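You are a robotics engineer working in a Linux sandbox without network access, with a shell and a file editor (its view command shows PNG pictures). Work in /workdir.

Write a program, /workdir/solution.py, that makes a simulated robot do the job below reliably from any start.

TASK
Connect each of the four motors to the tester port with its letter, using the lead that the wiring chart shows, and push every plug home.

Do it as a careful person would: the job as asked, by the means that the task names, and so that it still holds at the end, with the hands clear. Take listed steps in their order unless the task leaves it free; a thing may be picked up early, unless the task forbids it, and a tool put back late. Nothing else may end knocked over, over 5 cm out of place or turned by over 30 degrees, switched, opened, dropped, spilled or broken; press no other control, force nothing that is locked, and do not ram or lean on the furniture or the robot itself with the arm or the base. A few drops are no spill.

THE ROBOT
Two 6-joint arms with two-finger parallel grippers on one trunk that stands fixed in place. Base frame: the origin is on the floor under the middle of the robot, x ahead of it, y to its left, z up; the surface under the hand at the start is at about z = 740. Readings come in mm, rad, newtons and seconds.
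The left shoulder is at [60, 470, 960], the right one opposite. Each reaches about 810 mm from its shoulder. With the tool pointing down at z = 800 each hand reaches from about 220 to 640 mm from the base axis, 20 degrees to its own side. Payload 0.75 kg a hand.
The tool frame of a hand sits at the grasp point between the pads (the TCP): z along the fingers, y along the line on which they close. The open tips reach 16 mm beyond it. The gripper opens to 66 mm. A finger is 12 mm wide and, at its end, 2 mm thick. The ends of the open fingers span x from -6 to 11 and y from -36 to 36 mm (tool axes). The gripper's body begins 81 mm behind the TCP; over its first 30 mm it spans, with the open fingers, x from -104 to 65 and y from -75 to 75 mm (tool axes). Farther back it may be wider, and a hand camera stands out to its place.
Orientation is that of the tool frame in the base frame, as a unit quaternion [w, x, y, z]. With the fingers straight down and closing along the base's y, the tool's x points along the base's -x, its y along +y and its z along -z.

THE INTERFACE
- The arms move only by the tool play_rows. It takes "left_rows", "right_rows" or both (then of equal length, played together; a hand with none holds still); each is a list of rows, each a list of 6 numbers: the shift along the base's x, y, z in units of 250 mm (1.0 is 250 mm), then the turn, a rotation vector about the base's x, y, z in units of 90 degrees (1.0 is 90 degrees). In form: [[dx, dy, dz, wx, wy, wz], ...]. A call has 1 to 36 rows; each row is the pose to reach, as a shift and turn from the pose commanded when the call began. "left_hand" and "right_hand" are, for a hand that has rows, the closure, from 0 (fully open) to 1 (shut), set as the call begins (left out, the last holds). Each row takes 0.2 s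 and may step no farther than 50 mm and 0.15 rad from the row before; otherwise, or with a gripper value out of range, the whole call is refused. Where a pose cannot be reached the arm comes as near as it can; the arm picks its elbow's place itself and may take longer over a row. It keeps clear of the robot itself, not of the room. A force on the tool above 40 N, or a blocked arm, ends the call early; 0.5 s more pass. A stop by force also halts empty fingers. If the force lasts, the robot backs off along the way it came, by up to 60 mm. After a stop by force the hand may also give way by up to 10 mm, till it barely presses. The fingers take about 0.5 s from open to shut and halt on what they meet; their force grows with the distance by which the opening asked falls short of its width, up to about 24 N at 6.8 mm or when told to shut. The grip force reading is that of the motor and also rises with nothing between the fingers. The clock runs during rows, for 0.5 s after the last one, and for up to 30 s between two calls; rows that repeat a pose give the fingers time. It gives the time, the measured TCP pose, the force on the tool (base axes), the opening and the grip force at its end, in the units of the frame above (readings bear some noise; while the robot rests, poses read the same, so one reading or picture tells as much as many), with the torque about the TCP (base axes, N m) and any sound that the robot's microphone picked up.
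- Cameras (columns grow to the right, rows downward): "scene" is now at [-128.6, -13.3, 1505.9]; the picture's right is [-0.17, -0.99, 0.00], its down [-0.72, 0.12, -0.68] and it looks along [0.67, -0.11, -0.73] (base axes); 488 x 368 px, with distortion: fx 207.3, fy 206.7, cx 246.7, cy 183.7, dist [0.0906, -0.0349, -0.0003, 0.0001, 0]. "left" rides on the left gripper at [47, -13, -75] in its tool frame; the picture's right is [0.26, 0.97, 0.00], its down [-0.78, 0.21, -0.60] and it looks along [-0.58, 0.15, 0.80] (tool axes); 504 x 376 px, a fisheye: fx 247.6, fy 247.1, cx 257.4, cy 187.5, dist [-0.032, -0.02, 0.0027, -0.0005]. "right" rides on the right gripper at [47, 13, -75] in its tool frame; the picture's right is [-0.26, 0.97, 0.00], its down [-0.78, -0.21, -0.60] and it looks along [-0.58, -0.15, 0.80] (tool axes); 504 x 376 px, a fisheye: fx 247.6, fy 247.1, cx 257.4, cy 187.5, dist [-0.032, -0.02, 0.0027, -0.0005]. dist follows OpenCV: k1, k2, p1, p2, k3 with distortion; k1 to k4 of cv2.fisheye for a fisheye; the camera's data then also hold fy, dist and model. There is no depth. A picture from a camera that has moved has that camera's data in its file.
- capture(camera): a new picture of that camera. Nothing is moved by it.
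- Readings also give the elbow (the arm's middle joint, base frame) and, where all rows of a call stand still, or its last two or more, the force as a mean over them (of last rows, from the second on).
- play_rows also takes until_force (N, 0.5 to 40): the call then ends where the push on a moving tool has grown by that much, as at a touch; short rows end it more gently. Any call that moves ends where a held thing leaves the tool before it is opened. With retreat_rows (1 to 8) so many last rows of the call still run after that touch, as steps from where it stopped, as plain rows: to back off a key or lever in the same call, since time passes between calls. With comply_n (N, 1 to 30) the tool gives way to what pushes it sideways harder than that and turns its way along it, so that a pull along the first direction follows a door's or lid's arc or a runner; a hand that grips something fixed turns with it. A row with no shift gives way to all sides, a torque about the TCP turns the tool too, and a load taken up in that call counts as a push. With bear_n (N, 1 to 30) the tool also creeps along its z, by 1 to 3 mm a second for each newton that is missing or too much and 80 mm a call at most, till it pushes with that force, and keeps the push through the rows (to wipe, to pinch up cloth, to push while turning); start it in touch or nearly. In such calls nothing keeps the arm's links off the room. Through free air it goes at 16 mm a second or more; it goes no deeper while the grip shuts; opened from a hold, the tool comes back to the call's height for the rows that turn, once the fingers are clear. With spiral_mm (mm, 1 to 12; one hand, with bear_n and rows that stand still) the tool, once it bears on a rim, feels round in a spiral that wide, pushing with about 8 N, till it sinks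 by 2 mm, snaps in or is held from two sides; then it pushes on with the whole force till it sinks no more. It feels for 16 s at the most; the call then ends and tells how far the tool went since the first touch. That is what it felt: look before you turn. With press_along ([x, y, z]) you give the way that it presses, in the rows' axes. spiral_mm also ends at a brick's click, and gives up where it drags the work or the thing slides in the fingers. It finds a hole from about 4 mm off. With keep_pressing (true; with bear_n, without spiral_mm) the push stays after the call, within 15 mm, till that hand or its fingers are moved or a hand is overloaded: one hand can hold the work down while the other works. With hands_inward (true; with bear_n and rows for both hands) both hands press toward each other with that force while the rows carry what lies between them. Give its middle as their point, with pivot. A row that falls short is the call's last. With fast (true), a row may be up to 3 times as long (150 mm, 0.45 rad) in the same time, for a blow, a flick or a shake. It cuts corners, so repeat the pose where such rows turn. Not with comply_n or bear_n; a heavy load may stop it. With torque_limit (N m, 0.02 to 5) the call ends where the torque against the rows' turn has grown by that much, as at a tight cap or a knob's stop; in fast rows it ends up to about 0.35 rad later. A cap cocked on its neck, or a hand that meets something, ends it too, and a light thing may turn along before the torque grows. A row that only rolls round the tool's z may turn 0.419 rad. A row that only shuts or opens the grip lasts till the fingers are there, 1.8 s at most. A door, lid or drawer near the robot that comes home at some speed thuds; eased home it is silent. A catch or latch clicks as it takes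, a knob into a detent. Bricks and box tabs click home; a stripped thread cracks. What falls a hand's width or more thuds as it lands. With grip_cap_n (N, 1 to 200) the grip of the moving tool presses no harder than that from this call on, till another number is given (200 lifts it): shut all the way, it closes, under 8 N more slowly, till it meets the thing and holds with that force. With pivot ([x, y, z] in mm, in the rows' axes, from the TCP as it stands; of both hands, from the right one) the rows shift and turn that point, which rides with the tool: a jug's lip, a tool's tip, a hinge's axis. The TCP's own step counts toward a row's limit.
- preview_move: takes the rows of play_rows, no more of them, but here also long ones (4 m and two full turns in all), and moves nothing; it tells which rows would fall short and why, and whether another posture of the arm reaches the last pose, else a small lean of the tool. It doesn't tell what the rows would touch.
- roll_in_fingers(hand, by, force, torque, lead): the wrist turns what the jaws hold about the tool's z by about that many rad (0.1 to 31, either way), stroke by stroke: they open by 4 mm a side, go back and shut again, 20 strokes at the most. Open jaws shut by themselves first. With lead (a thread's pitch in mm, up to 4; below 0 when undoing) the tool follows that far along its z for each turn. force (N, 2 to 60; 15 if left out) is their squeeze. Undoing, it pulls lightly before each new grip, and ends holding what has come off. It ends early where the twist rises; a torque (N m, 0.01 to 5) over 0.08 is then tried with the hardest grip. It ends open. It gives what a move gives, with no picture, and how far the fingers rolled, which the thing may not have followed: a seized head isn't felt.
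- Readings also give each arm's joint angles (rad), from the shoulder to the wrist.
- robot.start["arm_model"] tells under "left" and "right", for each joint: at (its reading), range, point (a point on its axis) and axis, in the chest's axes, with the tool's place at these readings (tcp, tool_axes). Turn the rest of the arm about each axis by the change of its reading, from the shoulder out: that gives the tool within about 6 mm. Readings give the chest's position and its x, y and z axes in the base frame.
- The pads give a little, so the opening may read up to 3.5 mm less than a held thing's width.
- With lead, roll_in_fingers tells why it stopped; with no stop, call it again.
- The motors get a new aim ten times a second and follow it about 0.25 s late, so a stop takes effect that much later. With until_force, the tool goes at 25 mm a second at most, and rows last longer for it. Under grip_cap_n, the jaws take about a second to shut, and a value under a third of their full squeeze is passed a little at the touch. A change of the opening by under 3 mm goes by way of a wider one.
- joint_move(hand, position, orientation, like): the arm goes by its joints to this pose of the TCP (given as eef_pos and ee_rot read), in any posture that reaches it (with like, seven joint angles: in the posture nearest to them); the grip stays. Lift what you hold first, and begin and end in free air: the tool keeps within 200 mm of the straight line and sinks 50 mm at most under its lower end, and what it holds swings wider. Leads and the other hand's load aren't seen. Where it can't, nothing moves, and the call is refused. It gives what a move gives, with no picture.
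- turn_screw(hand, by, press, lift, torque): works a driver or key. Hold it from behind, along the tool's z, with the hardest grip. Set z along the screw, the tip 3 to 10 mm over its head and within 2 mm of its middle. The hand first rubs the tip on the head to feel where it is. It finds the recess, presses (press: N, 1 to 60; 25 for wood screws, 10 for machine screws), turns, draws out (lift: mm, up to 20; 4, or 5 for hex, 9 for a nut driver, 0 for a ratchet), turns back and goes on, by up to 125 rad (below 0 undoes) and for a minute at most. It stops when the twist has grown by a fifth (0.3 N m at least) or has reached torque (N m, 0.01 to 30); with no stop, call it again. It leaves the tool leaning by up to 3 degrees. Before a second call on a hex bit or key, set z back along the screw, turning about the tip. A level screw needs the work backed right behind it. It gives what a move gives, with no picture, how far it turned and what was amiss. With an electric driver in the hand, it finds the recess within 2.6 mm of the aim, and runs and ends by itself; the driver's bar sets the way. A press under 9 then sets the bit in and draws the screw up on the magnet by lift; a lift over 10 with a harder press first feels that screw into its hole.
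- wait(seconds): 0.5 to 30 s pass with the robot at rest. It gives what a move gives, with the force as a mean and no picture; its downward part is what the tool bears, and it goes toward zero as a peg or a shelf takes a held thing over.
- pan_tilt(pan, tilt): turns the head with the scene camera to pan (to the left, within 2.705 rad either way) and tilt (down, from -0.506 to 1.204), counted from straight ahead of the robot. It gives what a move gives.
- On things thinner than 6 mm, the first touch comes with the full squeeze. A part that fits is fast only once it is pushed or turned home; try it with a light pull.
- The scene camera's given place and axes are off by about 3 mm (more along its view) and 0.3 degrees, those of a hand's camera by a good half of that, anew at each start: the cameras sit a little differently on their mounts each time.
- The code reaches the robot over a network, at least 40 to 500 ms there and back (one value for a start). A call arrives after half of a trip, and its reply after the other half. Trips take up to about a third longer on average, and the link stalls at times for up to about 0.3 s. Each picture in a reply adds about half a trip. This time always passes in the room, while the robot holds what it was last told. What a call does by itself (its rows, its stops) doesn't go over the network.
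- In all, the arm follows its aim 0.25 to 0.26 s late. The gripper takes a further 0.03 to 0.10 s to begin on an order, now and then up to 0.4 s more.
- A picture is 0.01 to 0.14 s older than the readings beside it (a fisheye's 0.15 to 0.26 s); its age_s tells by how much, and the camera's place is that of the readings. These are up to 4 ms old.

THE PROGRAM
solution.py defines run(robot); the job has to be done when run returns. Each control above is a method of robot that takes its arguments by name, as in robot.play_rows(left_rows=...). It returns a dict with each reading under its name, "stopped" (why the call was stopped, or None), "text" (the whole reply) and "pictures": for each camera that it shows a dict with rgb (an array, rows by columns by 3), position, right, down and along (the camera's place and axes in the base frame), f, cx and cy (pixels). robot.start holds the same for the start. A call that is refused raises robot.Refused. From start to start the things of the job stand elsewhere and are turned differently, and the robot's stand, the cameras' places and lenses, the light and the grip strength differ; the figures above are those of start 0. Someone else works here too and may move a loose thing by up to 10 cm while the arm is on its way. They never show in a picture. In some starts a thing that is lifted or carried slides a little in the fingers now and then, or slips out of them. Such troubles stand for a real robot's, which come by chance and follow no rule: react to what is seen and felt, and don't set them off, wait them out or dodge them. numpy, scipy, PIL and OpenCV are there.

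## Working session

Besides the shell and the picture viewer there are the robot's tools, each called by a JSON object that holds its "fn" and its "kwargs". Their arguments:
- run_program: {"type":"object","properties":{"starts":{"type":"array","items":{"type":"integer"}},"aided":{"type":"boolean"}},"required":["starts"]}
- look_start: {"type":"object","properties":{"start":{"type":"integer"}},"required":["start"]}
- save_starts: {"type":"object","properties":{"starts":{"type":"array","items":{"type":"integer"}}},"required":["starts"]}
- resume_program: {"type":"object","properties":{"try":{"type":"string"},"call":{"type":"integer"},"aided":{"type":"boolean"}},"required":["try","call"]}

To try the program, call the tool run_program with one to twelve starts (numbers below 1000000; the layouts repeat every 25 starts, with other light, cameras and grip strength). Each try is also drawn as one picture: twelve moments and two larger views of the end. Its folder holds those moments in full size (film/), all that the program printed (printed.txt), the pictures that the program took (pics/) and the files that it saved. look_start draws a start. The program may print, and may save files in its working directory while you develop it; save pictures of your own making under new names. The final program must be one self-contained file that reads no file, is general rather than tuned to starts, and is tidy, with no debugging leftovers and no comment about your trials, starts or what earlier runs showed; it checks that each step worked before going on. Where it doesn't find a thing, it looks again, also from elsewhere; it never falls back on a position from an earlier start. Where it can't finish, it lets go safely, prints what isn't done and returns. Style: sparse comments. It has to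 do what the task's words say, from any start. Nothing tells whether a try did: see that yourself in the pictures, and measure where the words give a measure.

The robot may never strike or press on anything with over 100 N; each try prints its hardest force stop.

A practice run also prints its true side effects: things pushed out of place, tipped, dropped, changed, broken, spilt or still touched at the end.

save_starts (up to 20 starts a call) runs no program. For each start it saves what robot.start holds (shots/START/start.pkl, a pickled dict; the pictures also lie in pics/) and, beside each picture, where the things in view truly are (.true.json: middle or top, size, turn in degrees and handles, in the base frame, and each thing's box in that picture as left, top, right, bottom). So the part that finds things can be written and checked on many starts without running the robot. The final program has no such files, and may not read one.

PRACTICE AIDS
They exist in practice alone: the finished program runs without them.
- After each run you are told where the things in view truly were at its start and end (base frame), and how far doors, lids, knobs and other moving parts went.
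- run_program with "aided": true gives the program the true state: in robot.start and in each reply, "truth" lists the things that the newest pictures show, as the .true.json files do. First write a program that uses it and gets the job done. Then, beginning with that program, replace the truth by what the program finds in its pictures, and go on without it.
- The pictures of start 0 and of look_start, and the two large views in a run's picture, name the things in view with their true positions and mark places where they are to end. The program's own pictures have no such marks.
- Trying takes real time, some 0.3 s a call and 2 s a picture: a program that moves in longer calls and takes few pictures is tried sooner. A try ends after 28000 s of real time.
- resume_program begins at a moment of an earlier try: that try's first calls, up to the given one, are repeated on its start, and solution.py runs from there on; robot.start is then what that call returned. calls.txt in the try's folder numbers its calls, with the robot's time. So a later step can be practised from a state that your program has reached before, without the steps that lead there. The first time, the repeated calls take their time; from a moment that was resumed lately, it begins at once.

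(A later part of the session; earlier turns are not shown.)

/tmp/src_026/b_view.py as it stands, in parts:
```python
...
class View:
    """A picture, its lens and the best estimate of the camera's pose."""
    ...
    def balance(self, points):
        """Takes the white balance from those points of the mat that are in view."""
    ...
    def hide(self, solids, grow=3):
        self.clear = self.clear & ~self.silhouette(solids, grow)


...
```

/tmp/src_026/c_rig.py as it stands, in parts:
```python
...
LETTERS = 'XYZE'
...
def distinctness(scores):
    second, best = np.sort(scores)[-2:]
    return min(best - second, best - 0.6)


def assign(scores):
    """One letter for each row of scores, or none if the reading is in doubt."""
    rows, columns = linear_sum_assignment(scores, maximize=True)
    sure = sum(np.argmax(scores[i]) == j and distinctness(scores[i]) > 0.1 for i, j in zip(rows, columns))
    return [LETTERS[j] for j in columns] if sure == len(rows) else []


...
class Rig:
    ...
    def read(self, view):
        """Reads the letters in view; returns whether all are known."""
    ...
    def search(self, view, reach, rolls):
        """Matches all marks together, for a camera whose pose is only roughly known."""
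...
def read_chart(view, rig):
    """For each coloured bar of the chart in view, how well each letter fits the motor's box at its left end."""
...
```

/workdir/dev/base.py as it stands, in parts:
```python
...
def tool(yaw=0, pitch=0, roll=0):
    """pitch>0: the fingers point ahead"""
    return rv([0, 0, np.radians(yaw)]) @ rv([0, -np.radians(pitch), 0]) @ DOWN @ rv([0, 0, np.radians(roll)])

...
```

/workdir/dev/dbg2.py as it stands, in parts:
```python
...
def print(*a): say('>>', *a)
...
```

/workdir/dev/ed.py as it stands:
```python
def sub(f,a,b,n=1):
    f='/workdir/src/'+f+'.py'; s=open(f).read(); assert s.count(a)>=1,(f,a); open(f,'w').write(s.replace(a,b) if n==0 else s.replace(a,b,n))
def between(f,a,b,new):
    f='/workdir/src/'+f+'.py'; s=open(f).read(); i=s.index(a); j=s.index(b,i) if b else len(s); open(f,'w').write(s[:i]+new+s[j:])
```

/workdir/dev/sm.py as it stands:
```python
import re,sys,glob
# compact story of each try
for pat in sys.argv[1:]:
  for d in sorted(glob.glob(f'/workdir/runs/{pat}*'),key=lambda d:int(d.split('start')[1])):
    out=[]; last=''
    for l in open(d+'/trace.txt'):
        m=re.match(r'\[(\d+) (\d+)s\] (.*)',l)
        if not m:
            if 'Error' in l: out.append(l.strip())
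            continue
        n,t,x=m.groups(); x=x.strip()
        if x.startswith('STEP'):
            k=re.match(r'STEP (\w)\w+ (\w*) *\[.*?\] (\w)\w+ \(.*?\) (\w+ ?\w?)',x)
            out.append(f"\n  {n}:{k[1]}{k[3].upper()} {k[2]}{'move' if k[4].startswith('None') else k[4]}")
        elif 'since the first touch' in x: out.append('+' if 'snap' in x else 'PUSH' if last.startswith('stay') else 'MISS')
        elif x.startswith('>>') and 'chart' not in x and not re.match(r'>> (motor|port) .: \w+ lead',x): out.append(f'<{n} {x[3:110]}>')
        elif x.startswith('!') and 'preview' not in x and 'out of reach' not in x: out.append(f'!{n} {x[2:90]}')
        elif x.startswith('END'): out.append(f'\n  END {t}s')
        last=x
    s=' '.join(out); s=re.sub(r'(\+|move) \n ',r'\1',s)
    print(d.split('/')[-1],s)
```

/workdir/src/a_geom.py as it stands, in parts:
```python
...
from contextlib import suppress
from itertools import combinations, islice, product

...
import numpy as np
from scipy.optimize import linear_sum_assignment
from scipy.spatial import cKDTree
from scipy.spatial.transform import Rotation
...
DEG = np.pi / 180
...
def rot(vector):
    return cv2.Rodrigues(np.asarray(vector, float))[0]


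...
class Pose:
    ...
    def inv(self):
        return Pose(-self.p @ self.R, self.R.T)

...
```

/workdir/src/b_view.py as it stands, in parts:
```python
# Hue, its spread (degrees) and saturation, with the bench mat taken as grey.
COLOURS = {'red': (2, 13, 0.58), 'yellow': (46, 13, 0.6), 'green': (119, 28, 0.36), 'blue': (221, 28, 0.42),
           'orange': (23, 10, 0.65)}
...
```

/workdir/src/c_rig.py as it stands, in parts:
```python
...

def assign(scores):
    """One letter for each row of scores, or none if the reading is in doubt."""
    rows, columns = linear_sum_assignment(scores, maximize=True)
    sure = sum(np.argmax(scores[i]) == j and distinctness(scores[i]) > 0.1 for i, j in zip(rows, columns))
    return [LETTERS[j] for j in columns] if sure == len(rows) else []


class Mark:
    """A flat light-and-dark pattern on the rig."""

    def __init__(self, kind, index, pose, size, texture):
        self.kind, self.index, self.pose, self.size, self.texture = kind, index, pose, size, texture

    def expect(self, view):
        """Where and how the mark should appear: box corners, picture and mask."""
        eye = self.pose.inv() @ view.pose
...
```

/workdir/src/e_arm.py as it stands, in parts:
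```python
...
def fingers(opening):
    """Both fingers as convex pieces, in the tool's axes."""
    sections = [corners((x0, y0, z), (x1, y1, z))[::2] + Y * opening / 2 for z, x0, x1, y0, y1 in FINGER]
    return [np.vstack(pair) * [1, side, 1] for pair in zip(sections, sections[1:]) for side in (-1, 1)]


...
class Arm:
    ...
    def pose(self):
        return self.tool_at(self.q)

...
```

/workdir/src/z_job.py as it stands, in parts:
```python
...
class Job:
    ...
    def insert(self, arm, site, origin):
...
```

{"fn": "run_program", "kwargs": {"starts": [25,32,37,41,42,43,44,33]}}

```text
start 25: the program ran to its end; ended at 699 s after 358 calls; force stops 0; side effects: none; picture: runs/057_start25/film.png
truly, at the start (base frame, mm): blue motor lead middle [275.0, 10.0, 743.0]; blue motor plug middle [258.0, 201.0, 746.0], turned 5.0 degrees; blue motor plug middle [292.0, -182.0, 746.0], turned -175.0 degrees; red motor lead middle [359.0, 33.0, 743.0]; red motor plug middle [376.0, 224.0, 746.0], turned -5.0 degrees; red motor plug middle [342.0, -158.0, 746.0], turned 175.0 degrees; yellow motor lead middle [394.0, -132.0, 743.0]; yellow motor plug middle [368.0, 58.0, 746.0], turned 8.0 degrees; yellow motor plug middle [420.0, -322.0, 746.0], turned -172.0 degrees; green motor lead middle [447.0, -46.0, 744.0]; green motor plug middle [499.0, 138.0, 746.0], turned -14.0 degrees; green motor plug middle [382.0, -226.0, 746.0], turned 156.0 degrees
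truly, at the end (base frame, mm): blue motor lead middle [476.0, -122.0, 796.0]; blue motor plug middle [540.0, -28.0, 784.0], turned 88.0 degrees; blue motor plug middle [505.0, -220.0, 779.0], turned -90.0 degrees; red motor lead middle [458.0, 81.0, 779.0]; red motor plug middle [505.0, 118.0, 779.0], turned -90.0 degrees; red motor plug middle [540.0, 47.0, 784.0], turned 88.0 degrees; yellow motor lead middle [467.0, -100.0, 782.0]; yellow motor plug middle [540.0, -67.0, 784.0], turned 91.0 degrees; yellow motor plug middle [505.0, -138.0, 779.0], turned -90.0 degrees; green motor lead middle [484.0, 106.0, 778.0]; green motor plug middle [505.0, 200.0, 779.0], turned -90.0 degrees; green motor plug middle [540.0, 9.0, 784.0], turned 90.0 degrees; control board middle [455.0, -435.0, 750.0], turned -93.0 degrees; towel tray middle [440.0, 455.0, 752.0], turned -90.0 degrees; fan bridge middle [305.0, -470.0, 750.0], turned -87.0 degrees; wiring chart middle [720.0, -5.0, 873.0], turned -96.0 degrees

start 32: the program ran to its end; ended at 64 s after 29 calls; force stops 0; side effects: none; picture: runs/057_start32/film.png
truly, at the start (base frame, mm): blue motor lead middle [305.0, 2.0, 743.0]; blue motor plug middle [307.0, 194.0, 746.0], turned -1.0 degrees; blue motor plug middle [301.0, -190.0, 746.0], turned 179.0 degrees; red motor lead middle [366.0, 1.0, 743.0]; red motor plug middle [362.0, 193.0, 746.0], turned 1.0 degrees; red motor plug middle [370.0, -191.0, 746.0], turned -179.0 degrees; yellow motor lead middle [404.0, -110.0, 743.0]; yellow motor plug middle [408.0, 82.0, 746.0], turned -1.0 degrees; yellow motor plug middle [400.0, -302.0, 746.0], turned 179.0 degrees; green motor lead middle [475.0, -26.0, 743.0]; green motor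 plug middle [443.0, 163.0, 746.0], turned 10.0 degrees; green motor plug middle [507.0, -216.0, 746.0], turned -170.0 degrees; control board middle [455.0, -485.0, 750.0], turned -93.0 degrees; fan bridge middle [305.0, -520.0, 750.0], turned -87.0 degrees
truly, at the end (base frame, mm): blue motor lead middle [305.0, 2.0, 743.0]; blue motor plug middle [307.0, 194.0, 746.0], turned -1.0 degrees; blue motor plug middle [301.0, -190.0, 746.0], turned 179.0 degrees; red motor lead middle [366.0, 1.0, 743.0]; red motor plug middle [362.0, 193.0, 746.0], turned 1.0 degrees; red motor plug middle [370.0, -191.0, 746.0], turned -179.0 degrees; yellow motor lead middle [404.0, -110.0, 743.0]; yellow motor plug middle [408.0, 82.0, 746.0], turned -1.0 degrees; yellow motor plug middle [400.0, -302.0, 746.0], turned 179.0 degrees; green motor lead middle [475.0, -26.0, 743.0]; green motor plug middle [443.0, 163.0, 746.0], turned 10.0 degrees; green motor plug middle [507.0, -216.0, 746.0], turned -170.0 degrees; control board middle [455.0, -485.0, 750.0], turned -93.0 degrees; towel tray middle [440.0, 405.0, 752.0], turned -90.0 degrees; fan bridge middle [305.0, -520.0, 750.0], turned -87.0 degrees; wiring chart middle [721.0, -60.0, 873.0], turned -74.0 degrees

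start 37: the program ran to its end; ended at 491 s after 259 calls; force stops 0; side effects: none; picture: runs/057_start37/film.png
truly, at the start (base frame, mm): blue motor lead middle [279.0, -7.0, 743.0]; blue motor plug middle [270.0, 184.0, 746.0], turned 5.0 degrees; blue motor plug middle [261.0, -196.0, 746.0], turned 166.0 degrees; red motor lead middle [312.0, -94.0, 743.0]; red motor plug middle [316.0, 98.0, 746.0], turned -1.0 degrees; red motor plug middle [308.0, -285.0, 746.0], turned 179.0 degrees; yellow motor lead middle [398.0, -100.0, 743.0]; yellow motor plug middle [377.0, 89.0, 746.0], turned -1.0 degrees; yellow motor plug middle [417.0, -289.0, 746.0], turned 179.0 degrees; green motor lead middle [412.0, -45.0, 744.0]; green motor plug middle [425.0, 139.0, 746.0], turned 15.0 degrees; green motor plug middle [337.0, -220.0, 746.0], turned 152.0 degrees; towel tray middle [440.0, 405.0, 752.0], turned -90.0 degrees; control board middle [455.0, -485.0, 750.0], turned -93.0 degrees; wiring chart middle [730.0, -120.0, 873.0], turned -84.0 degrees; fan bridge middle [305.0, -520.0, 750.0], turned -87.0 degrees
truly, at the end (base frame, mm): blue motor lead middle [474.0, -173.0, 796.0]; blue motor plug middle [540.0, -79.0, 784.0], turned 90.0 degrees; blue motor plug middle [505.0, -270.0, 779.0], turned -90.0 degrees; red motor lead middle [455.0, 33.0, 780.0]; red motor plug middle [505.0, 68.0, 779.0], turned -91.0 degrees; red motor plug middle [539.0, -3.0, 784.0], turned 91.0 degrees; yellow motor lead middle [461.0, -152.0, 782.0]; yellow motor plug middle [539.0, -117.0, 785.0], turned 89.0 degrees; yellow motor plug middle [505.0, -188.0, 779.0], turned -90.0 degrees; green motor lead middle [483.0, 57.0, 782.0]; green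 motor plug middle [505.0, 150.0, 779.0], turned -90.0 degrees; green motor plug middle [540.0, -41.0, 784.0], turned 89.0 degrees; control board middle [455.0, -485.0, 750.0], turned -93.0 degrees; towel tray middle [440.0, 405.0, 752.0], turned -90.0 degrees; fan bridge middle [305.0, -520.0, 750.0], turned -87.0 degrees; wiring chart middle [730.0, -120.0, 873.0], turned -84.0 degrees

start 41: the program ran to its end; ended at 638 s after 298 calls; force stops 0; side effects: none; picture: runs/057_start41/film.png
truly, at the start (base frame, mm): blue motor lead middle [252.0, 50.0, 743.0]; blue motor plug middle [279.0, 241.0, 746.0], turned -8.0 degrees; blue motor plug middle [225.0, -139.0, 746.0], turned 172.0 degrees; red motor lead middle [307.0, 29.0, 743.0]; red motor plug middle [340.0, 218.0, 746.0], turned -10.0 degrees; red motor plug middle [274.0, -160.0, 746.0], turned 170.0 degrees; yellow motor lead middle [413.0, 5.0, 743.0]; yellow motor plug middle [468.0, 189.0, 746.0], turned -17.0 degrees; yellow motor plug middle [358.0, -179.0, 746.0], turned 163.0 degrees; green motor lead middle [482.0, 99.0, 743.0]; green motor plug middle [489.0, 291.0, 746.0], turned -2.0 degrees; green motor plug middle [475.0, -93.0, 746.0], turned 178.0 degrees; control board middle [455.0, -385.0, 750.0], turned -93.0 degrees; fan bridge middle [305.0, -420.0, 750.0], turned -87.0 degrees; wiring chart middle [709.0, 56.0, 873.0], turned -85.0 degrees
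truly, at the end (base frame, mm): blue motor lead middle [478.0, -73.0, 798.0]; blue motor plug middle [540.0, 21.0, 784.0], turned 91.0 degrees; blue motor plug middle [505.0, -170.0, 779.0], turned -90.0 degrees; red motor lead middle [457.0, 134.0, 781.0]; red motor plug middle [505.0, 168.0, 779.0], turned -90.0 degrees; red motor plug middle [539.0, 97.0, 784.0], turned 89.0 degrees; yellow motor lead middle [462.0, -49.0, 780.0]; yellow motor plug middle [540.0, -17.0, 784.0], turned 90.0 degrees; yellow motor plug middle [505.0, -88.0, 779.0], turned -90.0 degrees; green motor lead middle [483.0, 157.0, 778.0]; green motor plug middle [505.0, 250.0, 779.0], turned -90.0 degrees; green motor plug middle [540.0, 59.0, 784.0], turned 91.0 degrees; control board middle [455.0, -385.0, 750.0], turned -93.0 degrees; fan bridge middle [305.0, -420.0, 750.0], turned -87.0 degrees; towel tray middle [440.0, 505.0, 752.0], turned -90.0 degrees; wiring chart middle [709.0, 56.0, 873.0], turned -85.0 degrees

start 42: the program ran to its end; ended at 533 s after 330 calls; force stops 0; side effects: none; picture: runs/057_start42/film.png
truly, at the start (base frame, mm): blue motor lead middle [298.0, -134.0, 744.0]; blue motor plug middle [262.0, 54.0, 746.0], turned 14.0 degrees; blue motor plug middle [310.0, -324.0, 746.0], turned -179.0 degrees; red motor lead middle [325.0, 19.0, 743.0]; red motor plug middle [342.0, 202.0, 746.0], turned 10.0 degrees; red motor plug middle [223.0, -131.0, 746.0], turned 133.0 degrees; yellow motor lead middle [422.0, -87.0, 743.0]; yellow motor plug middle [383.0, 100.0, 746.0], turned 10.0 degrees; yellow motor plug middle [458.0, -274.0, 746.0], turned -174.0 degrees; green motor lead middle [444.0, -58.0, 744.0]; green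 motor plug middle [476.0, 131.0, 746.0], turned -8.0 degrees; green motor plug middle [401.0, -244.0, 746.0], turned 166.0 degrees; control board middle [455.0, -435.0, 750.0], turned -93.0 degrees; fan bridge middle [305.0, -470.0, 750.0], turned -87.0 degrees; towel tray middle [440.0, 455.0, 752.0], turned -90.0 degrees
truly, at the end (base frame, mm): blue motor lead middle [474.0, -122.0, 795.0]; blue motor plug middle [540.0, -29.0, 784.0], turned 90.0 degrees; blue motor plug middle [505.0, -220.0, 779.0], turned -90.0 degrees; red motor lead middle [458.0, 84.0, 779.0]; red motor plug middle [505.0, 118.0, 779.0], turned -90.0 degrees; red motor plug middle [539.0, 48.0, 785.0], turned 89.0 degrees; yellow motor lead middle [465.0, -98.0, 780.0]; yellow motor plug middle [540.0, -67.0, 784.0], turned 91.0 degrees; yellow motor plug middle [505.0, -138.0, 779.0], turned -90.0 degrees; green motor lead middle [482.0, 107.0, 779.0]; green motor plug middle [504.0, 200.0, 778.0], turned -90.0 degrees; green motor plug middle [540.0, 9.0, 784.0], turned 89.0 degrees; control board middle [455.0, -435.0, 750.0], turned -93.0 degrees; towel tray middle [440.0, 455.0, 752.0], turned -90.0 degrees; fan bridge middle [305.0, -470.0, 750.0], turned -87.0 degrees; wiring chart middle [746.0, 6.0, 873.0], turned -94.0 degrees

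start 43: the program ran to its end; ended at 564 s after 290 calls; force stops 0; side effects: none; picture: runs/057_start43/film.png
truly, at the start (base frame, mm): blue motor lead middle [327.0, -38.0, 743.0]; blue motor plug middle [307.0, 153.0, 746.0], turned 6.0 degrees; blue motor plug middle [346.0, -229.0, 746.0], turned -174.0 degrees; red motor lead middle [398.0, -23.0, 743.0]; red motor plug middle [372.0, 167.0, 746.0], turned 4.0 degrees; red motor plug middle [437.0, -211.0, 746.0], turned -166.0 degrees; yellow motor lead middle [358.0, 59.0, 743.0]; yellow motor plug middle [322.0, 247.0, 746.0], turned 12.0 degrees; yellow motor plug middle [398.0, -129.0, 746.0], turned -168.0 degrees; green motor lead middle [478.0, -3.0, 743.0]; green motor plug middle [483.0, 189.0, 746.0], turned -2.0 degrees; green motor plug middle [473.0, -195.0, 746.0], turned 178.0 degrees; towel tray middle [440.0, 505.0, 752.0], turned -90.0 degrees; control board middle [455.0, -385.0, 750.0], turned -93.0 degrees; fan bridge middle [305.0, -420.0, 750.0], turned -87.0 degrees; wiring chart middle [713.0, 96.0, 873.0], turned -88.0 degrees
truly, at the end (base frame, mm): blue motor lead middle [479.0, -74.0, 796.0]; blue motor plug middle [540.0, 21.0, 784.0], turned 90.0 degrees; blue motor plug middle [505.0, -170.0, 779.0], turned -90.0 degrees; red motor lead middle [457.0, 133.0, 780.0]; red motor plug middle [505.0, 168.0, 779.0], turned -90.0 degrees; red motor plug middle [540.0, 97.0, 784.0], turned 90.0 degrees; yellow motor lead middle [466.0, -49.0, 781.0]; yellow motor plug middle [540.0, -17.0, 784.0], turned 91.0 degrees; yellow motor plug middle [505.0, -88.0, 779.0], turned -90.0 degrees; green motor lead middle [483.0, 157.0, 778.0]; green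 motor plug middle [505.0, 250.0, 779.0], turned -90.0 degrees; green motor plug middle [540.0, 59.0, 784.0], turned 91.0 degrees; control board middle [455.0, -385.0, 750.0], turned -93.0 degrees; fan bridge middle [305.0, -420.0, 750.0], turned -87.0 degrees; towel tray middle [440.0, 505.0, 752.0], turned -90.0 degrees; wiring chart middle [713.0, 96.0, 873.0], turned -88.0 degrees

start 44: the program ran to its end; ended at 559 s after 263 calls; force stops 0; side effects: none; picture: runs/057_start44/film.png
truly, at the start (base frame, mm): blue motor lead middle [301.0, -16.0, 743.0]; blue motor plug middle [305.0, 176.0, 746.0], turned -1.0 degrees; blue motor plug middle [296.0, -208.0, 746.0], turned 179.0 degrees; red motor lead middle [354.0, 44.0, 743.0]; red motor plug middle [380.0, 234.0, 746.0], turned -8.0 degrees; red motor plug middle [329.0, -147.0, 746.0], turned 172.0 degrees; yellow motor lead middle [447.0, -125.0, 744.0]; yellow motor plug middle [468.0, 65.0, 746.0], turned -12.0 degrees; yellow motor plug middle [442.0, -317.0, 746.0], turned 178.0 degrees; green motor lead middle [457.0, -8.0, 743.0]; green motor plug middle [429.0, 181.0, 746.0], turned 3.0 degrees; green motor plug middle [492.0, -196.0, 746.0], turned -173.0 degrees; control board middle [455.0, -435.0, 750.0], turned -93.0 degrees; fan bridge middle [305.0, -470.0, 750.0], turned -87.0 degrees; wiring chart middle [713.0, 12.0, 873.0], turned -82.0 degrees
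truly, at the end (base frame, mm): blue motor lead middle [475.0, -122.0, 796.0]; blue motor plug middle [540.0, -29.0, 784.0], turned 88.0 degrees; blue motor plug middle [505.0, -220.0, 779.0], turned -90.0 degrees; red motor lead middle [456.0, 83.0, 779.0]; red motor plug middle [505.0, 118.0, 779.0], turned -90.0 degrees; red motor plug middle [539.0, 47.0, 784.0], turned 88.0 degrees; yellow motor lead middle [465.0, -99.0, 780.0]; yellow motor plug middle [540.0, -67.0, 784.0], turned 90.0 degrees; yellow motor plug middle [505.0, -138.0, 779.0], turned -90.0 degrees; green motor lead middle [483.0, 107.0, 779.0]; green motor plug middle [505.0, 200.0, 779.0], turned -90.0 degrees; green motor plug middle [540.0, 9.0, 784.0], turned 90.0 degrees; control board middle [455.0, -435.0, 750.0], turned -93.0 degrees; towel tray middle [440.0, 455.0, 752.0], turned -90.0 degrees; fan bridge middle [305.0, -470.0, 750.0], turned -87.0 degrees; wiring chart middle [713.0, 12.0, 873.0], turned -82.0 degrees

start 33: the program ran to its end; ended at 548 s after 312 calls; force stops 0; side effects: none; picture: runs/057_start33/film.png
truly, at the start (base frame, mm): blue motor lead middle [281.0, -62.0, 743.0]; blue motor plug middle [244.0, 126.0, 746.0], turned 11.0 degrees; blue motor plug middle [318.0, -250.0, 746.0], turned -169.0 degrees; red motor lead middle [325.0, 81.0, 743.0]; red motor plug middle [296.0, 271.0, 746.0], turned 9.0 degrees; red motor plug middle [354.0, -108.0, 746.0], turned -171.0 degrees; yellow motor lead middle [456.0, -18.0, 743.0]; yellow motor plug middle [409.0, 168.0, 746.0], turned 15.0 degrees; yellow motor plug middle [506.0, -203.0, 746.0], turned -162.0 degrees; green motor lead middle [470.0, 58.0, 743.0]; green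 motor plug middle [452.0, 249.0, 746.0], turned 6.0 degrees; green motor plug middle [492.0, -133.0, 746.0], turned -171.0 degrees; towel tray middle [440.0, 505.0, 752.0], turned -90.0 degrees; wiring chart middle [701.0, -59.0, 873.0], turned -87.0 degrees
truly, at the end (base frame, mm): blue motor lead middle [473.0, -72.0, 798.0]; blue motor plug middle [539.0, 21.0, 784.0], turned 90.0 degrees; blue motor plug middle [505.0, -170.0, 779.0], turned -90.0 degrees; red motor lead middle [457.0, 134.0, 781.0]; red motor plug middle [505.0, 168.0, 779.0], turned -90.0 degrees; red motor plug middle [539.0, 97.0, 784.0], turned 89.0 degrees; yellow motor lead middle [468.0, -50.0, 782.0]; yellow motor plug middle [540.0, -17.0, 784.0], turned 89.0 degrees; yellow motor plug middle [505.0, -88.0, 779.0], turned -90.0 degrees; green motor lead middle [482.0, 156.0, 779.0]; green motor plug middle [505.0, 250.0, 779.0], turned -90.0 degrees; green motor plug middle [540.0, 59.0, 784.0], turned 91.0 degrees; control board middle [455.0, -385.0, 750.0], turned -93.0 degrees; fan bridge middle [305.0, -420.0, 750.0], turned -87.0 degrees; towel tray middle [440.0, 505.0, 752.0], turned -90.0 degrees; wiring chart middle [701.0, -59.0, 873.0], turned -87.0 degrees
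```

```bash
cd /workdir && python3 dev/sm.py 057; cat runs/057_start32/trace.txt | cut -c1-200
```

```text
057_start25 
  30:gR move 46:gL motor Y + 71:gL port Y MISS <87 green lead: the plug does not sit in the fingers as it should> 
  96:gL port Y MISS + 139:yR motor E + PUSH 
  177:yR port E + 214:rL motor X + 244:rL port X MISS <263 red lead: the plug does not sit in the fingers as it should> 
  271:rL port X + 296:bR motor Z + 322:bR port Z + END 699s
057_start32 <29 no motor is connected> 
  END 64s
057_start33 
  34:gL motor Y + 66:gL CABLEmove 82:gL port Y + 107:yL move 121:yR motor E + 155:yR port E + 188:rL motor X + 217:rL port X + 244:bR motor Z + 275:bL port Z + END 548s
057_start37 
  30:gL motor Y + 61:gR port Y + 89:yR motor E + 115:yR port E + 155:rL motor X + 181:rL port X + 205:bR motor Z + 228:bR port Z + END 490s
057_start41 
  30:gL move 46:gL motor Y + 78:gL port Y + 116:yR motor E + 146:yL CABLEmove 160:yR port E + 192:rL motor X + 218:rL port X + 243:bR motor Z + 268:bL port Z + END 637s
057_start42 
  30:gL motor Y + 68:gL port Y + 93:yR motor E + 139:yR port E + 183:bR motor Z + 220:bR port Z MISS + 256:rL motor X + 284:rL port X + END 533s
057_start43 
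  26:gL move 42:gL motor Y + 70:gL port Y + 110:rL motor X + 134:rL port X + 159:yR motor E + 191:yR port E + 219:bR motor Z + 251:bL port Z + END 564s
057_start44 
  34:yR motor E + 60:yR port E + 85:gL motor Y + 121:gL port Y + 150:rL motor X + 178:rL port X + 206:bR motor Z + 230:bR port Z + END 559s
[6 12s] rig [536, -54, 740, 0]
[8 18s]   fix left 7 [-3.7 -2.5  4.4  2.8 -2.2 -3.6]
[10 21s]   fix left 9 [ 0.6 -0.3  0.4 -0.  -0.1  0. ]
[12 24s]   fix left 8 [-0.1  0.4 -1.   0.2 -0.   0. ]
[15 36s]   fix right 11 [-3.4 -2.8 -2.   1.9  1.2 -2.8]
[15 36s]   fix right 17 [-0.  0.  0. -0.  0. -0.]
[17 38s]   fix right 13 [-1.8 -0.2 -1.7  0.1  0.4 -0.1]
[17 38s]   fix right 13 [-0.   0.1  0.  -0.  -0.  -0. ]
[19 42s]   fix right 14 [ 1.1 -1.  -0.5 -0.2 -0.2 -0.1]
[19 42s]   fix right 14 [ 0. -0. -0.  0.  0. -0.]
[28 60s] >> stopping: the wiring chart could not be read
[29 64s] >> no motor is connected
[29 64s] END cpu 4
```

```bash
cd /workdir && ls runs/057_start32/pics | grep png | tr '\n' ' '; cat dev/lib.py; cat dev/t24.py; ls dev shots | head -100 | tr '\n' ' '
```

```text
000_left.png 000_right.png 000_scene.png 008_scene.png 011_left.png 013_left.png 016_left.png 021_right.png 023_right.png 026_right.png 030_left.png 033_left.png 035_left.png 038_left.png import glob,pickle,json,time,sys
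for _f in sorted(glob.glob('/workdir/src/[a-z]_*.py')): exec(compile(open(_f).read(),_f,'exec'))
np.set_printoptions(suppress=True,linewidth=170,precision=2)
def start(s): return pickle.load(open(f'/workdir/shots/{s}/start.pkl','rb'))
def truth(s):
    T={}
    for c in ['scene','left','right']:
        for t in json.load(open(f'/workdir/shots/{s}/pics/000_{c}.true.json'))['things']: T[(t['name'],tuple(t['centre']))]=t
    return list(T.values())
def rig_dy(s):
    for t in truth(s):
        if t['name']=='fan bridge': return t['centre'][1]+470
    return {2:50,5:0,15:0,12:-50,1:100}.get(s)
def std_rig(dy):
    r=Rig(Pose((541.7,-11+dy,740)))
    for i in range(4): r.name(Site('port',i),'XYZE'[i]); r.name(Site('motor',i),'YXEZ'[i])
    return r
def draw_plug(im,view,pose,k=1,col=(255,0,255),off=(0,0)):
    for B in (corners(BODY_LOW,BODY_HIGH),NOSE,BOOT):
        uv=((view.project(pose(B))-off+.5)*k-.5)
        cv2.polylines(im,[cv2.convexHull(np.int32(uv*8))],True,col,1,cv2.LINE_AA,3)
def crop(v,c,half=50,k=6,gamma=0.6):
    off=np.int32(c)-half; im=cut(np.float32(255*(v.rgb/255)**gamma),off,off+2*half)
    return np.ascontiguousarray(np.uint8(np.clip(cv2.resize(im,None,fx=k,fy=k,interpolation=cv2.INTER_CUBIC),0,255))[...,::-1]),off

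import types
def load_run(run):
    m=sys.modules['solmod']=types.ModuleType('solmod')
    for k,c in list(globals().items()):
        if isinstance(c,type): setattr(m,k,c)
    d=f'/workdir/runs/{run}/'
    LOG=pickle.load(open(d+'log.pkl','rb')); V=pickle.load(open(d+'views.pkl','rb')); S={k:pickle.loads(v) for k,v in pickle.load(open(d+'state.pkl','rb')).items()}
    s0=S[min(S)]; rig=Rig(s0['rig'])
    for site,l in s0['letters'].items(): rig.name(site,l)
    views={}
    for n,side,cp,cR,tp,tR,op,white in V:
        v=View(LOG[n][2]['pictures'][side]); v.pose=Pose(cp,cR); v.white=white; v.tool=Pose(tp,tR); v.opening=op; v.side=side; v.n=n
        v.hide([v.tool(p) for p in fingers(op)]); views[n]=v
    return LOG,views,S,rig
def big(v,k=2,gamma=0.7):
    return np.ascontiguousarray(np.uint8(np.clip(cv2.resize(np.float32(255*(v.rgb/255)**gamma),None,fx=k,fy=k,interpolation=cv2.INTER_CUBIC),0,255))[...,::-1])
def outl(im,mask,k,col):
    cs,_=cv2.findContours(cv2.resize(np.uint8(mask),None,fx=k,fy=k,interpolation=cv2.INTER_NEAREST),cv2.RETR_LIST,cv2.CHAIN_APPROX_NONE); cv2.drawContours(im,cs,-1,col,1)
# montage of survey/any views by call number:  t24.py run out scale cols calls...
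exec(open('/workdir/dev/lib.py').read())
run,out,k,cols=sys.argv[1],sys.argv[2],float(sys.argv[3]),int(sys.argv[4])
LOG,views,S,rig=load_run(run)
ims=[]
for n in sys.argv[5:]:
    n=int(n); n=min(views,key=lambda m:abs(m-n)); v=views[n]
    im=big(v,k); im=np.ascontiguousarray(im[::-1,::-1]); cv2.putText(im,f'{n} {v.side}',(4,18),0,0.6,(0,255,255),1); ims.append(im)
while len(ims)%cols: ims.append(np.zeros_like(ims[0]))
cv2.imwrite(out,np.vstack([np.hstack(ims[i:i+cols]) for i in range(0,len(ims),cols)]))
dev: ba0.py ba1.py base.py cam.py col.py dbg.py dbg2.py e1.py e2.py e3.py e4.py e5.py ed.py fm.py kin.py lay.py lib.py mk.sh mont.py off.py plot.py rig.py sm.py t1.py t10.py t11.py t12.py t13.py t14.py t15.py t16.py t17.py t18.py t19.py t2.py t20.py t21.py t22.py t23.py t24.py t25.py t26.py t27.py t28.py t29.py t3.py t30.py t31.py t32.py t33.py t34.py t35.py t36.py t37.py t38.py t39.py t4.py t40.py t41.py t42.py t43.py t44.py t45.py t46.py t47.py t5.py t50.py t51.py t52.py t53.py t54.py t55.py t56.py t57.py t58.py t59.py t6.py t60.py t61.py t62.py t63.py t64.py t7.py t8.py t9.py x1.py x10.py x11.json x11.py x11cfg.py x2.py x3.py x4.py x5.py x6.py x7.py x8.py x9.py xlib.py 
```

```bash
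cd /workdir && python3 - <<'EOF'
import cv2,numpy as np
ims=[cv2.imread(f'runs/057_start32/pics/{n}_left.png') for n in ('030','033','035','038')]
ims=[cv2.resize(i,None,fx=1.5,fy=1.5,interpolation=cv2.INTER_CUBIC)[::-1,::-1] for i in ims]
cv2.imwrite('/tmp/c32.png',np.vstack([np.hstack(ims[:2]),np.hstack(ims[2:])]))
EOF
grep -l read_chart dev/*.py; python3 - <<'EOF'
import json,glob
seen={}
for d in sorted(glob.glob('/workdir/shots/*'),key=lambda d:int(d.split('/')[-1])):
    for f in glob.glob(d+'/pics/*.true.json'):
        for t in json.load(open(f))['things']:
            if t['name']=='wiring chart': seen[d.split('/')[-1]]=(t['centre'],t['yaw'],t.get('size'))
for k,v in seen.items(): print(k,v)
EOF
```

```text
dev/t13.py
0 ([720.0, -5.0, 873.0], -96.0, [420.0, 193.0, 265.0])
5 ([713.0, -140.0, 873.0], -96.0, [420.0, 193.0, 265.0])
6 ([719.0, -26.0, 873.0], -81.0, [420.0, 193.0, 265.0])
7 ([721.0, -60.0, 873.0], -74.0, [420.0, 193.0, 265.0])
8 ([701.0, -59.0, 873.0], -87.0, [420.0, 193.0, 265.0])
11 ([703.0, 81.0, 873.0], -95.0, [420.0, 193.0, 265.0])
13 ([707.0, -98.0, 873.0], -87.0, [420.0, 193.0, 265.0])
14 ([703.0, -30.0, 873.0], -94.0, [420.0, 193.0, 265.0])
16 ([709.0, 56.0, 873.0], -85.0, [420.0, 193.0, 265.0])
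19 ([713.0, 12.0, 873.0], -82.0, [420.0, 193.0, 265.0])
```

View /tmp/c32.png

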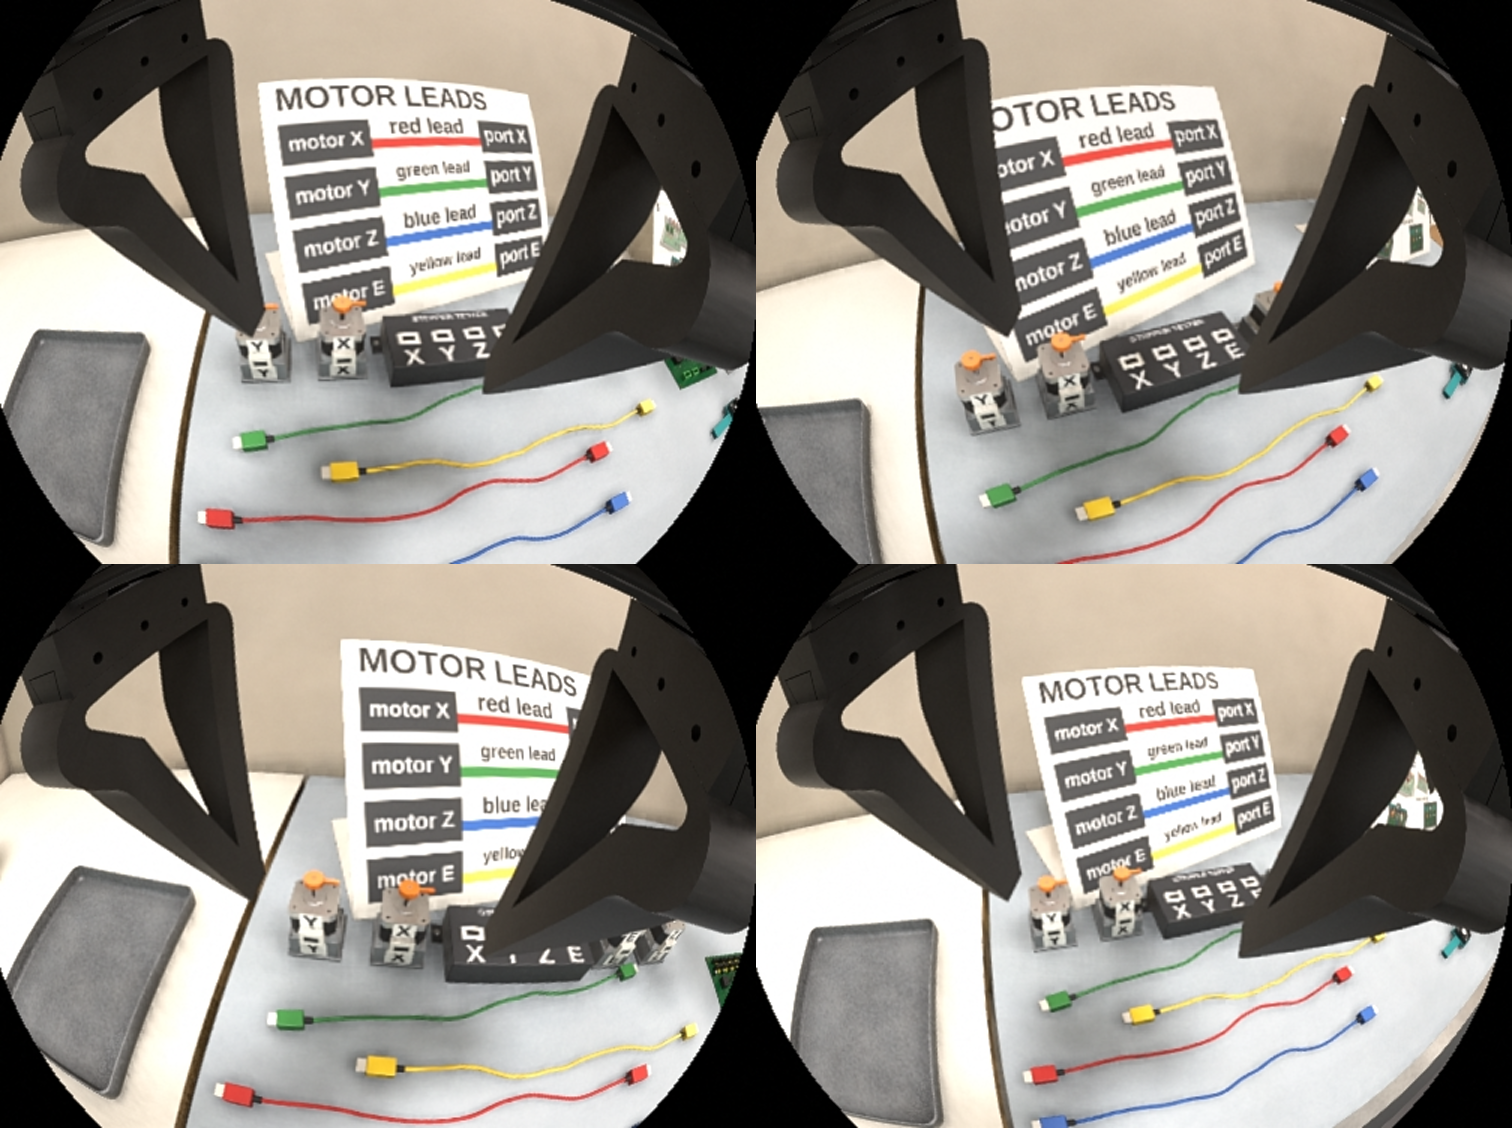

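```bash
cd /workdir && cat > dev/t65.py <<'EOF'
# chart reading on the logged chart views of runs
exec(open('/workdir/dev/lib.py').read())
def chart_views(run):
    m=sys.modules['solmod']=types.ModuleType('solmod')
    for k,c in list(globals().items()):
        if isinstance(c,type): setattr(m,k,c)
    d=f'/workdir/runs/{run}/'
    LOG=pickle.load(open(d+'log.pkl','rb')); V=pickle.load(open(d+'views.pkl','rb'))
    tr=open(d+'trace.txt').read()
    import re
    r=re.search(r'rig \[(.*?)\]',tr)
    if not r: return None,[]
    x,y,z,h=map(float,r[1].split(','))
    rig=Rig(Pose((x,y,z),rot(Z*h*DEG)))
    fixed={v[0] for v in V}; out=[]
    last={}
    for n,(name,kw,rep) in enumerate(LOG):
        if n>60: break
        if name=='capture' and kw['camera']!='scene':
            side=kw['camera']; v=View(rep['pictures'][side])
            if n in fixed:
                e=[q for q in V if q[0]==n][-1]; last[side]=(Pose(e[2],e[3]),v.read,Pose(e[4],e[5])); continue
            P,Rd,T=last[side]
            v.pose=v.read@Rd.inv()@P; tool=v.pose@P.inv()@T
            v.hide([tool(p) for p in fingers(66)]); v.balance(rig.mat); v.n=n; out.append(v)
    return rig,out
if __name__=='__main__':
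  for pat in sys.argv[1:]:
    for d in sorted(glob.glob('/workdir/runs/'+pat+'*')):
        run=d.split('/')[-1]
        try: rig,vs=chart_views(run)
        except Exception as e: print(run,'ERR',e); continue
        for v in vs:
            sc=read_chart(v,rig)
            print(run,v.n,v.white.round(),' '.join(f'{c[0]}:{LETTERS[s.argmax()]} {s.max():.2f}/{distinctness(s):.2f}' for c,s in sc.items()))
EOF
python3 dev/t65.py 057 056 047
```

```text
057_start25 22 [168. 175. 171.] r:X 0.92/0.16 y:E 0.89/0.10 g:Y 0.94/0.16 b:Z 0.93/0.17
057_start32 22 [225. 226. 226.] r:X 0.96/0.22 g:Y 0.96/0.21 b:Z 0.96/0.22
057_start32 24 [219. 220. 220.] r:X 0.97/0.20 y:Z 0.34/-0.26 g:Y 0.97/0.20 b:Z 0.97/0.20
057_start32 26 [224. 225. 226.] r:X 0.97/0.21 g:Y 0.98/0.23 b:Z 0.96/0.19
057_start32 28 [237. 238. 239.] r:X 0.97/0.20 g:Y 0.96/0.20 b:Z 0.95/0.17
057_start33 22 [175. 181. 183.] r:X 0.95/0.21 y:E 0.92/0.16 g:Y 0.96/0.21 b:Z 0.93/0.17
057_start37 22 [169. 184. 198.] r:X 0.96/0.22 y:E 0.94/0.18 g:Y 0.96/0.20 b:Z 0.94/0.17
057_start41 22 [173. 179. 181.] r:X 0.96/0.23 y:E 0.92/0.20 g:Y 0.96/0.21 b:Z 0.96/0.22
057_start42 22 [193. 199. 206.] r:X 0.94/0.18 y:E 0.94/0.17 g:Y 0.94/0.13 b:Z 0.93/0.13
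057_start43 22 [186. 184. 173.] r:X 0.95/0.21 y:E 0.91/0.15 g:Y 0.94/0.17 b:Z 0.96/0.19
057_start44 22 [159. 167. 171.] r:X 0.96/0.21 y:E 0.87/0.20 g:Y 0.96/0.18 b:Z 0.96/0.16
056_start10 22 [177. 188. 191.] r:X 0.89/0.12 y:E 0.88/0.12 g:Y 0.90/0.10 b:Z 0.90/0.11
056_start14 22 [178. 178. 177.] r:X 0.93/0.18 y:E 0.94/0.18 g:Y 0.94/0.16 b:Z 0.93/0.15
056_start2 22 [187. 203. 214.] r:X 0.94/0.20 y:E 0.92/0.15 g:Y 0.92/0.17 b:Z 0.94/0.19
056_start3 22 [203. 222. 231.] r:X 0.92/0.15 y:E 0.88/0.11 g:Y 0.92/0.13 b:Z 0.91/0.13
056_start4 22 [154. 159. 162.] r:X 0.94/0.15 y:E 0.91/0.14 g:Y 0.95/0.19 b:Z 0.94/0.17
056_start5 22 [200. 216. 228.] r:X 0.89/0.14 y:E 0.87/0.11 g:Y 0.90/0.10 b:Z 0.91/0.15
056_start5 24 [197. 214. 225.] r:X 0.90/0.16 y:E 0.87/0.11 g:Y 0.88/0.11 b:Z 0.90/0.13
056_start8 22 [175. 197. 215.] r:X 0.97/0.23 y:E 0.93/0.20 g:Y 0.97/0.21 b:Z 0.97/0.23
056_start9 22 [188. 213. 229.] r:X 0.95/0.18 y:E 0.92/0.12 g:Y 0.95/0.16 b:Z 0.95/0.18
047_start1 22 [161. 174. 172.] r:X 0.96/0.24 y:E 0.92/0.18 g:Y 0.95/0.18 b:Z 0.96/0.19
047_start11 22 [181. 187. 183.] r:X 0.94/0.19 y:E 0.92/0.18 g:Y 0.96/0.18 b:Z 0.95/0.18
047_start13 22 [187. 189. 185.] r:X 0.96/0.21 y:E 0.92/0.18 g:Y 0.97/0.19 b:Z 0.95/0.18
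047_start15 22 [197. 207. 207.] r:X 0.95/0.21 y:E 0.92/0.17 g:Y 0.95/0.16 b:Z 0.93/0.15
047_start6 22 [184. 194. 208.] r:X 0.91/0.13 y:E 0.87/0.08 g:Y 0.91/0.17 b:Z 0.90/0.13
047_start6 24 [193. 204. 219.] r:X 0.93/0.16 y:E 0.89/0.10 g:Y 0.91/0.14 b:Z 0.91/0.14
047_start6 26 [180. 189. 200.] r:X 0.93/0.18 y:E 0.89/0.13 g:Y 0.92/0.12 b:Z 0.92/0.13
```

```bash
cd /workdir && cat > /tmp/e2.py <<'EOF'
import sys; sys.path.insert(0,'/workdir/dev')
from ed import *
sub('b_view', "'yellow': (46, 13, 0.6)", "'yellow': (49, 16, 0.6)")
between('c_rig', "def assign(", "class Mark", '''def assign(scores):
    """A different letter for each row of scores, or none if another reading fits nearly as well."""
    scores = np.maximum(scores, 0.6)
    (second, _), (best, order) = sorted((scores[range(4), order].sum(), order) for order in permutations(range(4)))[-2:]
    return [LETTERS[i] for i in order] if best - second > 0.14 else []


''')
sub('a_geom', "from itertools import combinations, islice, product", "from itertools import combinations, islice, permutations, product")
sub('a_geom', "from scipy.optimize import linear_sum_assignment\n", "")
EOF
python3 /tmp/e2.py; grep -n linear_sum src/*; python3 dev/t65.py 057_start32 057_start25; sed -n '/^\[71 /,/^\[139 /p' runs/057_start25/trace.txt | cut -c1-220
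```

```text
057_start32 22 [225. 226. 226.] r:X 0.96/0.21 y:E 0.94/0.21 g:Y 0.97/0.22 b:Z 0.96/0.21
057_start32 24 [219. 220. 220.] r:X 0.96/0.20 y:E 0.94/0.16 g:Y 0.97/0.20 b:Z 0.97/0.20
057_start32 26 [224. 225. 226.] r:X 0.97/0.21 y:E 0.94/0.14 g:Y 0.97/0.21 b:Z 0.96/0.19
057_start32 28 [237. 238. 239.] r:X 0.97/0.20 y:E 0.92/0.16 g:Y 0.96/0.21 b:Z 0.94/0.17
057_start25 22 [168. 175. 171.] r:X 0.92/0.16 y:E 0.89/0.10 g:Y 0.94/0.16 b:Z 0.93/0.17
[71 142s] STEP green  [355, -114, 746, -97] left (36, 0, 0) port Y None
[73 150s]   fix left 3 [-2.2 -1.6  1.1 -0.1  0.1 -0.2]
[73 150s]   tips True [-2.5 -0.9  2.3]
[73 150s]   fit 65 [-0.4 -0.2  0.   0.5  0.2 -0.6] at [ 354.4 -113.5  746. ] []
[73 150s]   crowding 26
[75 153s]   approach [1.2] [-0.  -1.2  0.9] F [-5.6  7.4  2.6]
[76 154s]   stay {'opening': 0} opening 15.8 moved [ 1.1 -0.3  0.4]
[79 161s]   fix left 2 [-0.4 -1.1 -0.  -0.2  0.  -0.2]
[79 161s]   fit 65 [-3.1  0.3 -4.6 -0.8 -0.1  1.1] at [520.9  15.9 830.1] []
[81 163s]   fix left 3 [ 0.1  0.2 -0.   0.1 -0.  -0. ]
[81 163s]   fit 64 [ 0.   0.1 -0.1 -0.4  0.1  0.5] at [541.9  18.2 800.8] []
[83 165s]   approach [0.3] [0.3 0.  0.9] F [-5.4  7.4  3.4]
[84 180s]   ! play_rows ['the left tool went since the first touch: [2.3, -0.9, -6.7]', 'stopped in row 3 (left hand): it sank and bears again, or is held from two sides; the commanded pose is now the measured one']
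[84 180s]   stay {'bear_n': 15, 'spiral_mm': 4} opening 15.8 moved [  4.2  -2.9 -11.5]
[87 183s]   fix left 4 [ 1.2 -0.7  0.5  0.1 -0.3 -0.2]
[87 183s]   fit 35 [-5.4 -0.3 -0.2  0.4 15.5 -2.6] at [515.8  17.3 828.7] []
[87 183s] >> green lead: the plug does not sit in the fingers as it should
[90 192s]   stay {'opening': 26} opening 25.6 moved [ 0.2 -0.5 -0.3]
[94 199s]   fix left 9 [-1.5  0.3 -1.   0.   0.4 -0. ]
[95 199s]   fix right 8 [ 0.1 -0.1 -0.1 -0.  -0.  -0. ]
[95 199s]   bench green [(0.9, [341, -90, 746, -139])] []
[96 199s] STEP green  [341, -90, 746, -139] left (36, 8, 9) port Y None
[98 207s]   fix left 0 [0. 0. 0. 0. 0. 0.]
[98 207s]   fit 69 [ 0.5  0.1 -1.  -1.   1.9  0.7] at [341.1 -86.4 745. ] []
[98 207s]   crowding 0
[100 210s]   approach [1.1] [ 0.4 -1.1  1.1] F [-5.6  8.2  2.1]
[101 212s]   stay {'opening': 0} opening 16.1 moved [ 0.7 -0.5  0.6]
[104 218s]   fix left 3 [-0.5 -1.1  1.5 -0.3 -0.1  0.1]
[104 218s]   fit 60 [-0.4  0.8 -2.   0.7  1.7  3.3] at [516.5  15.9 826.9] []
[106 219s]   fix left 2 [-0.2 -0.   0.3  0.1 -0.  -0.2]
[106 219s]   fit 55 [-0.8  0.1  0.5  1.5 -0.   2. ] at [537.8  17.4 799.6] []
[110 223s]   approach [0.6, 0.1] [-0.  -0.1  0.6] F [-4.8  6.9  2.5]
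[111 241s]   ! play_rows ['the left tool went since the first touch: [-4.4, 0.4, -1.3]']
[111 241s]   stay {'bear_n': 15, 'spiral_mm': 4} opening 15.8 moved [-2.6 -1.1 -3.5]
[114 244s]   fix left 4 [ 0.6  0.4 -0.7  0.  -0.   0. ]
[114 244s]   fit 62 [-1.3 -0.5  1.   3.4 -2.2 -2.8] at [514.6  16.1 825.3] []
[116 246s]   fix left 2 [-0.2 -0.  -0.6  0.   0.  -0. ]
[116 246s]   fit 65 [ 0.5  0.  -0.3 -0.8 -0.5 -0.3] at [539.3  16.9 798.7] []
[120 249s]   approach [0.4, 0.3] [-0.2  0.2 -0.3] F [-4.6  6.6  2.1]
[121 256s]   ! play_rows ['the left tool went since the first touch: [-1.2, -0.6, -7.9]', 'heard: snap', 'stopped in row 3 (left hand): it sank and bears again, or is held from two sides; the commanded pose is now the me
[121 256s]   stay {'bear_n': 15, 'spiral_mm': 6} opening 15.8 moved [  0.2  -2.2 -11.6]
[122 257s]   stay {'opening': 26} opening 25.8 moved [0. 0. 0.]
[125 260s]   fix left 12 [ 0.2 -0.8  0.6  0.1  0.  -0.1]
[125 260s]   out green [539.  15. 783.] 0.2 []
[129 267s]   fix left 7 [-0.3  1.  -1.5  0.2  0.2  0.3]
[130 267s]   fix right 8 [-0.1  0.2 -0.2 -0.   0.  -0. ]
[133 270s]   fix right 5 [-0.4 -1.1  1.9 -0.2  0.1  0. ]
[134 273s]   over yellow [386. -78. 743.] set()
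[137 276s]   fix left 6 [-1.   0.6  1.7  0.   0.1  0. ]
[138 279s]   over yellow [362.  54. 743.] set()
[138 279s]   bench yellow [(0.95, [421, -317, 746, -83]), (0.93, [370, 65, 746, 97])] []
[139 279s] STEP yellow  [421, -317, 746, -83] right (35, 0, 0) motor E [445, -361, 791, -80]
```

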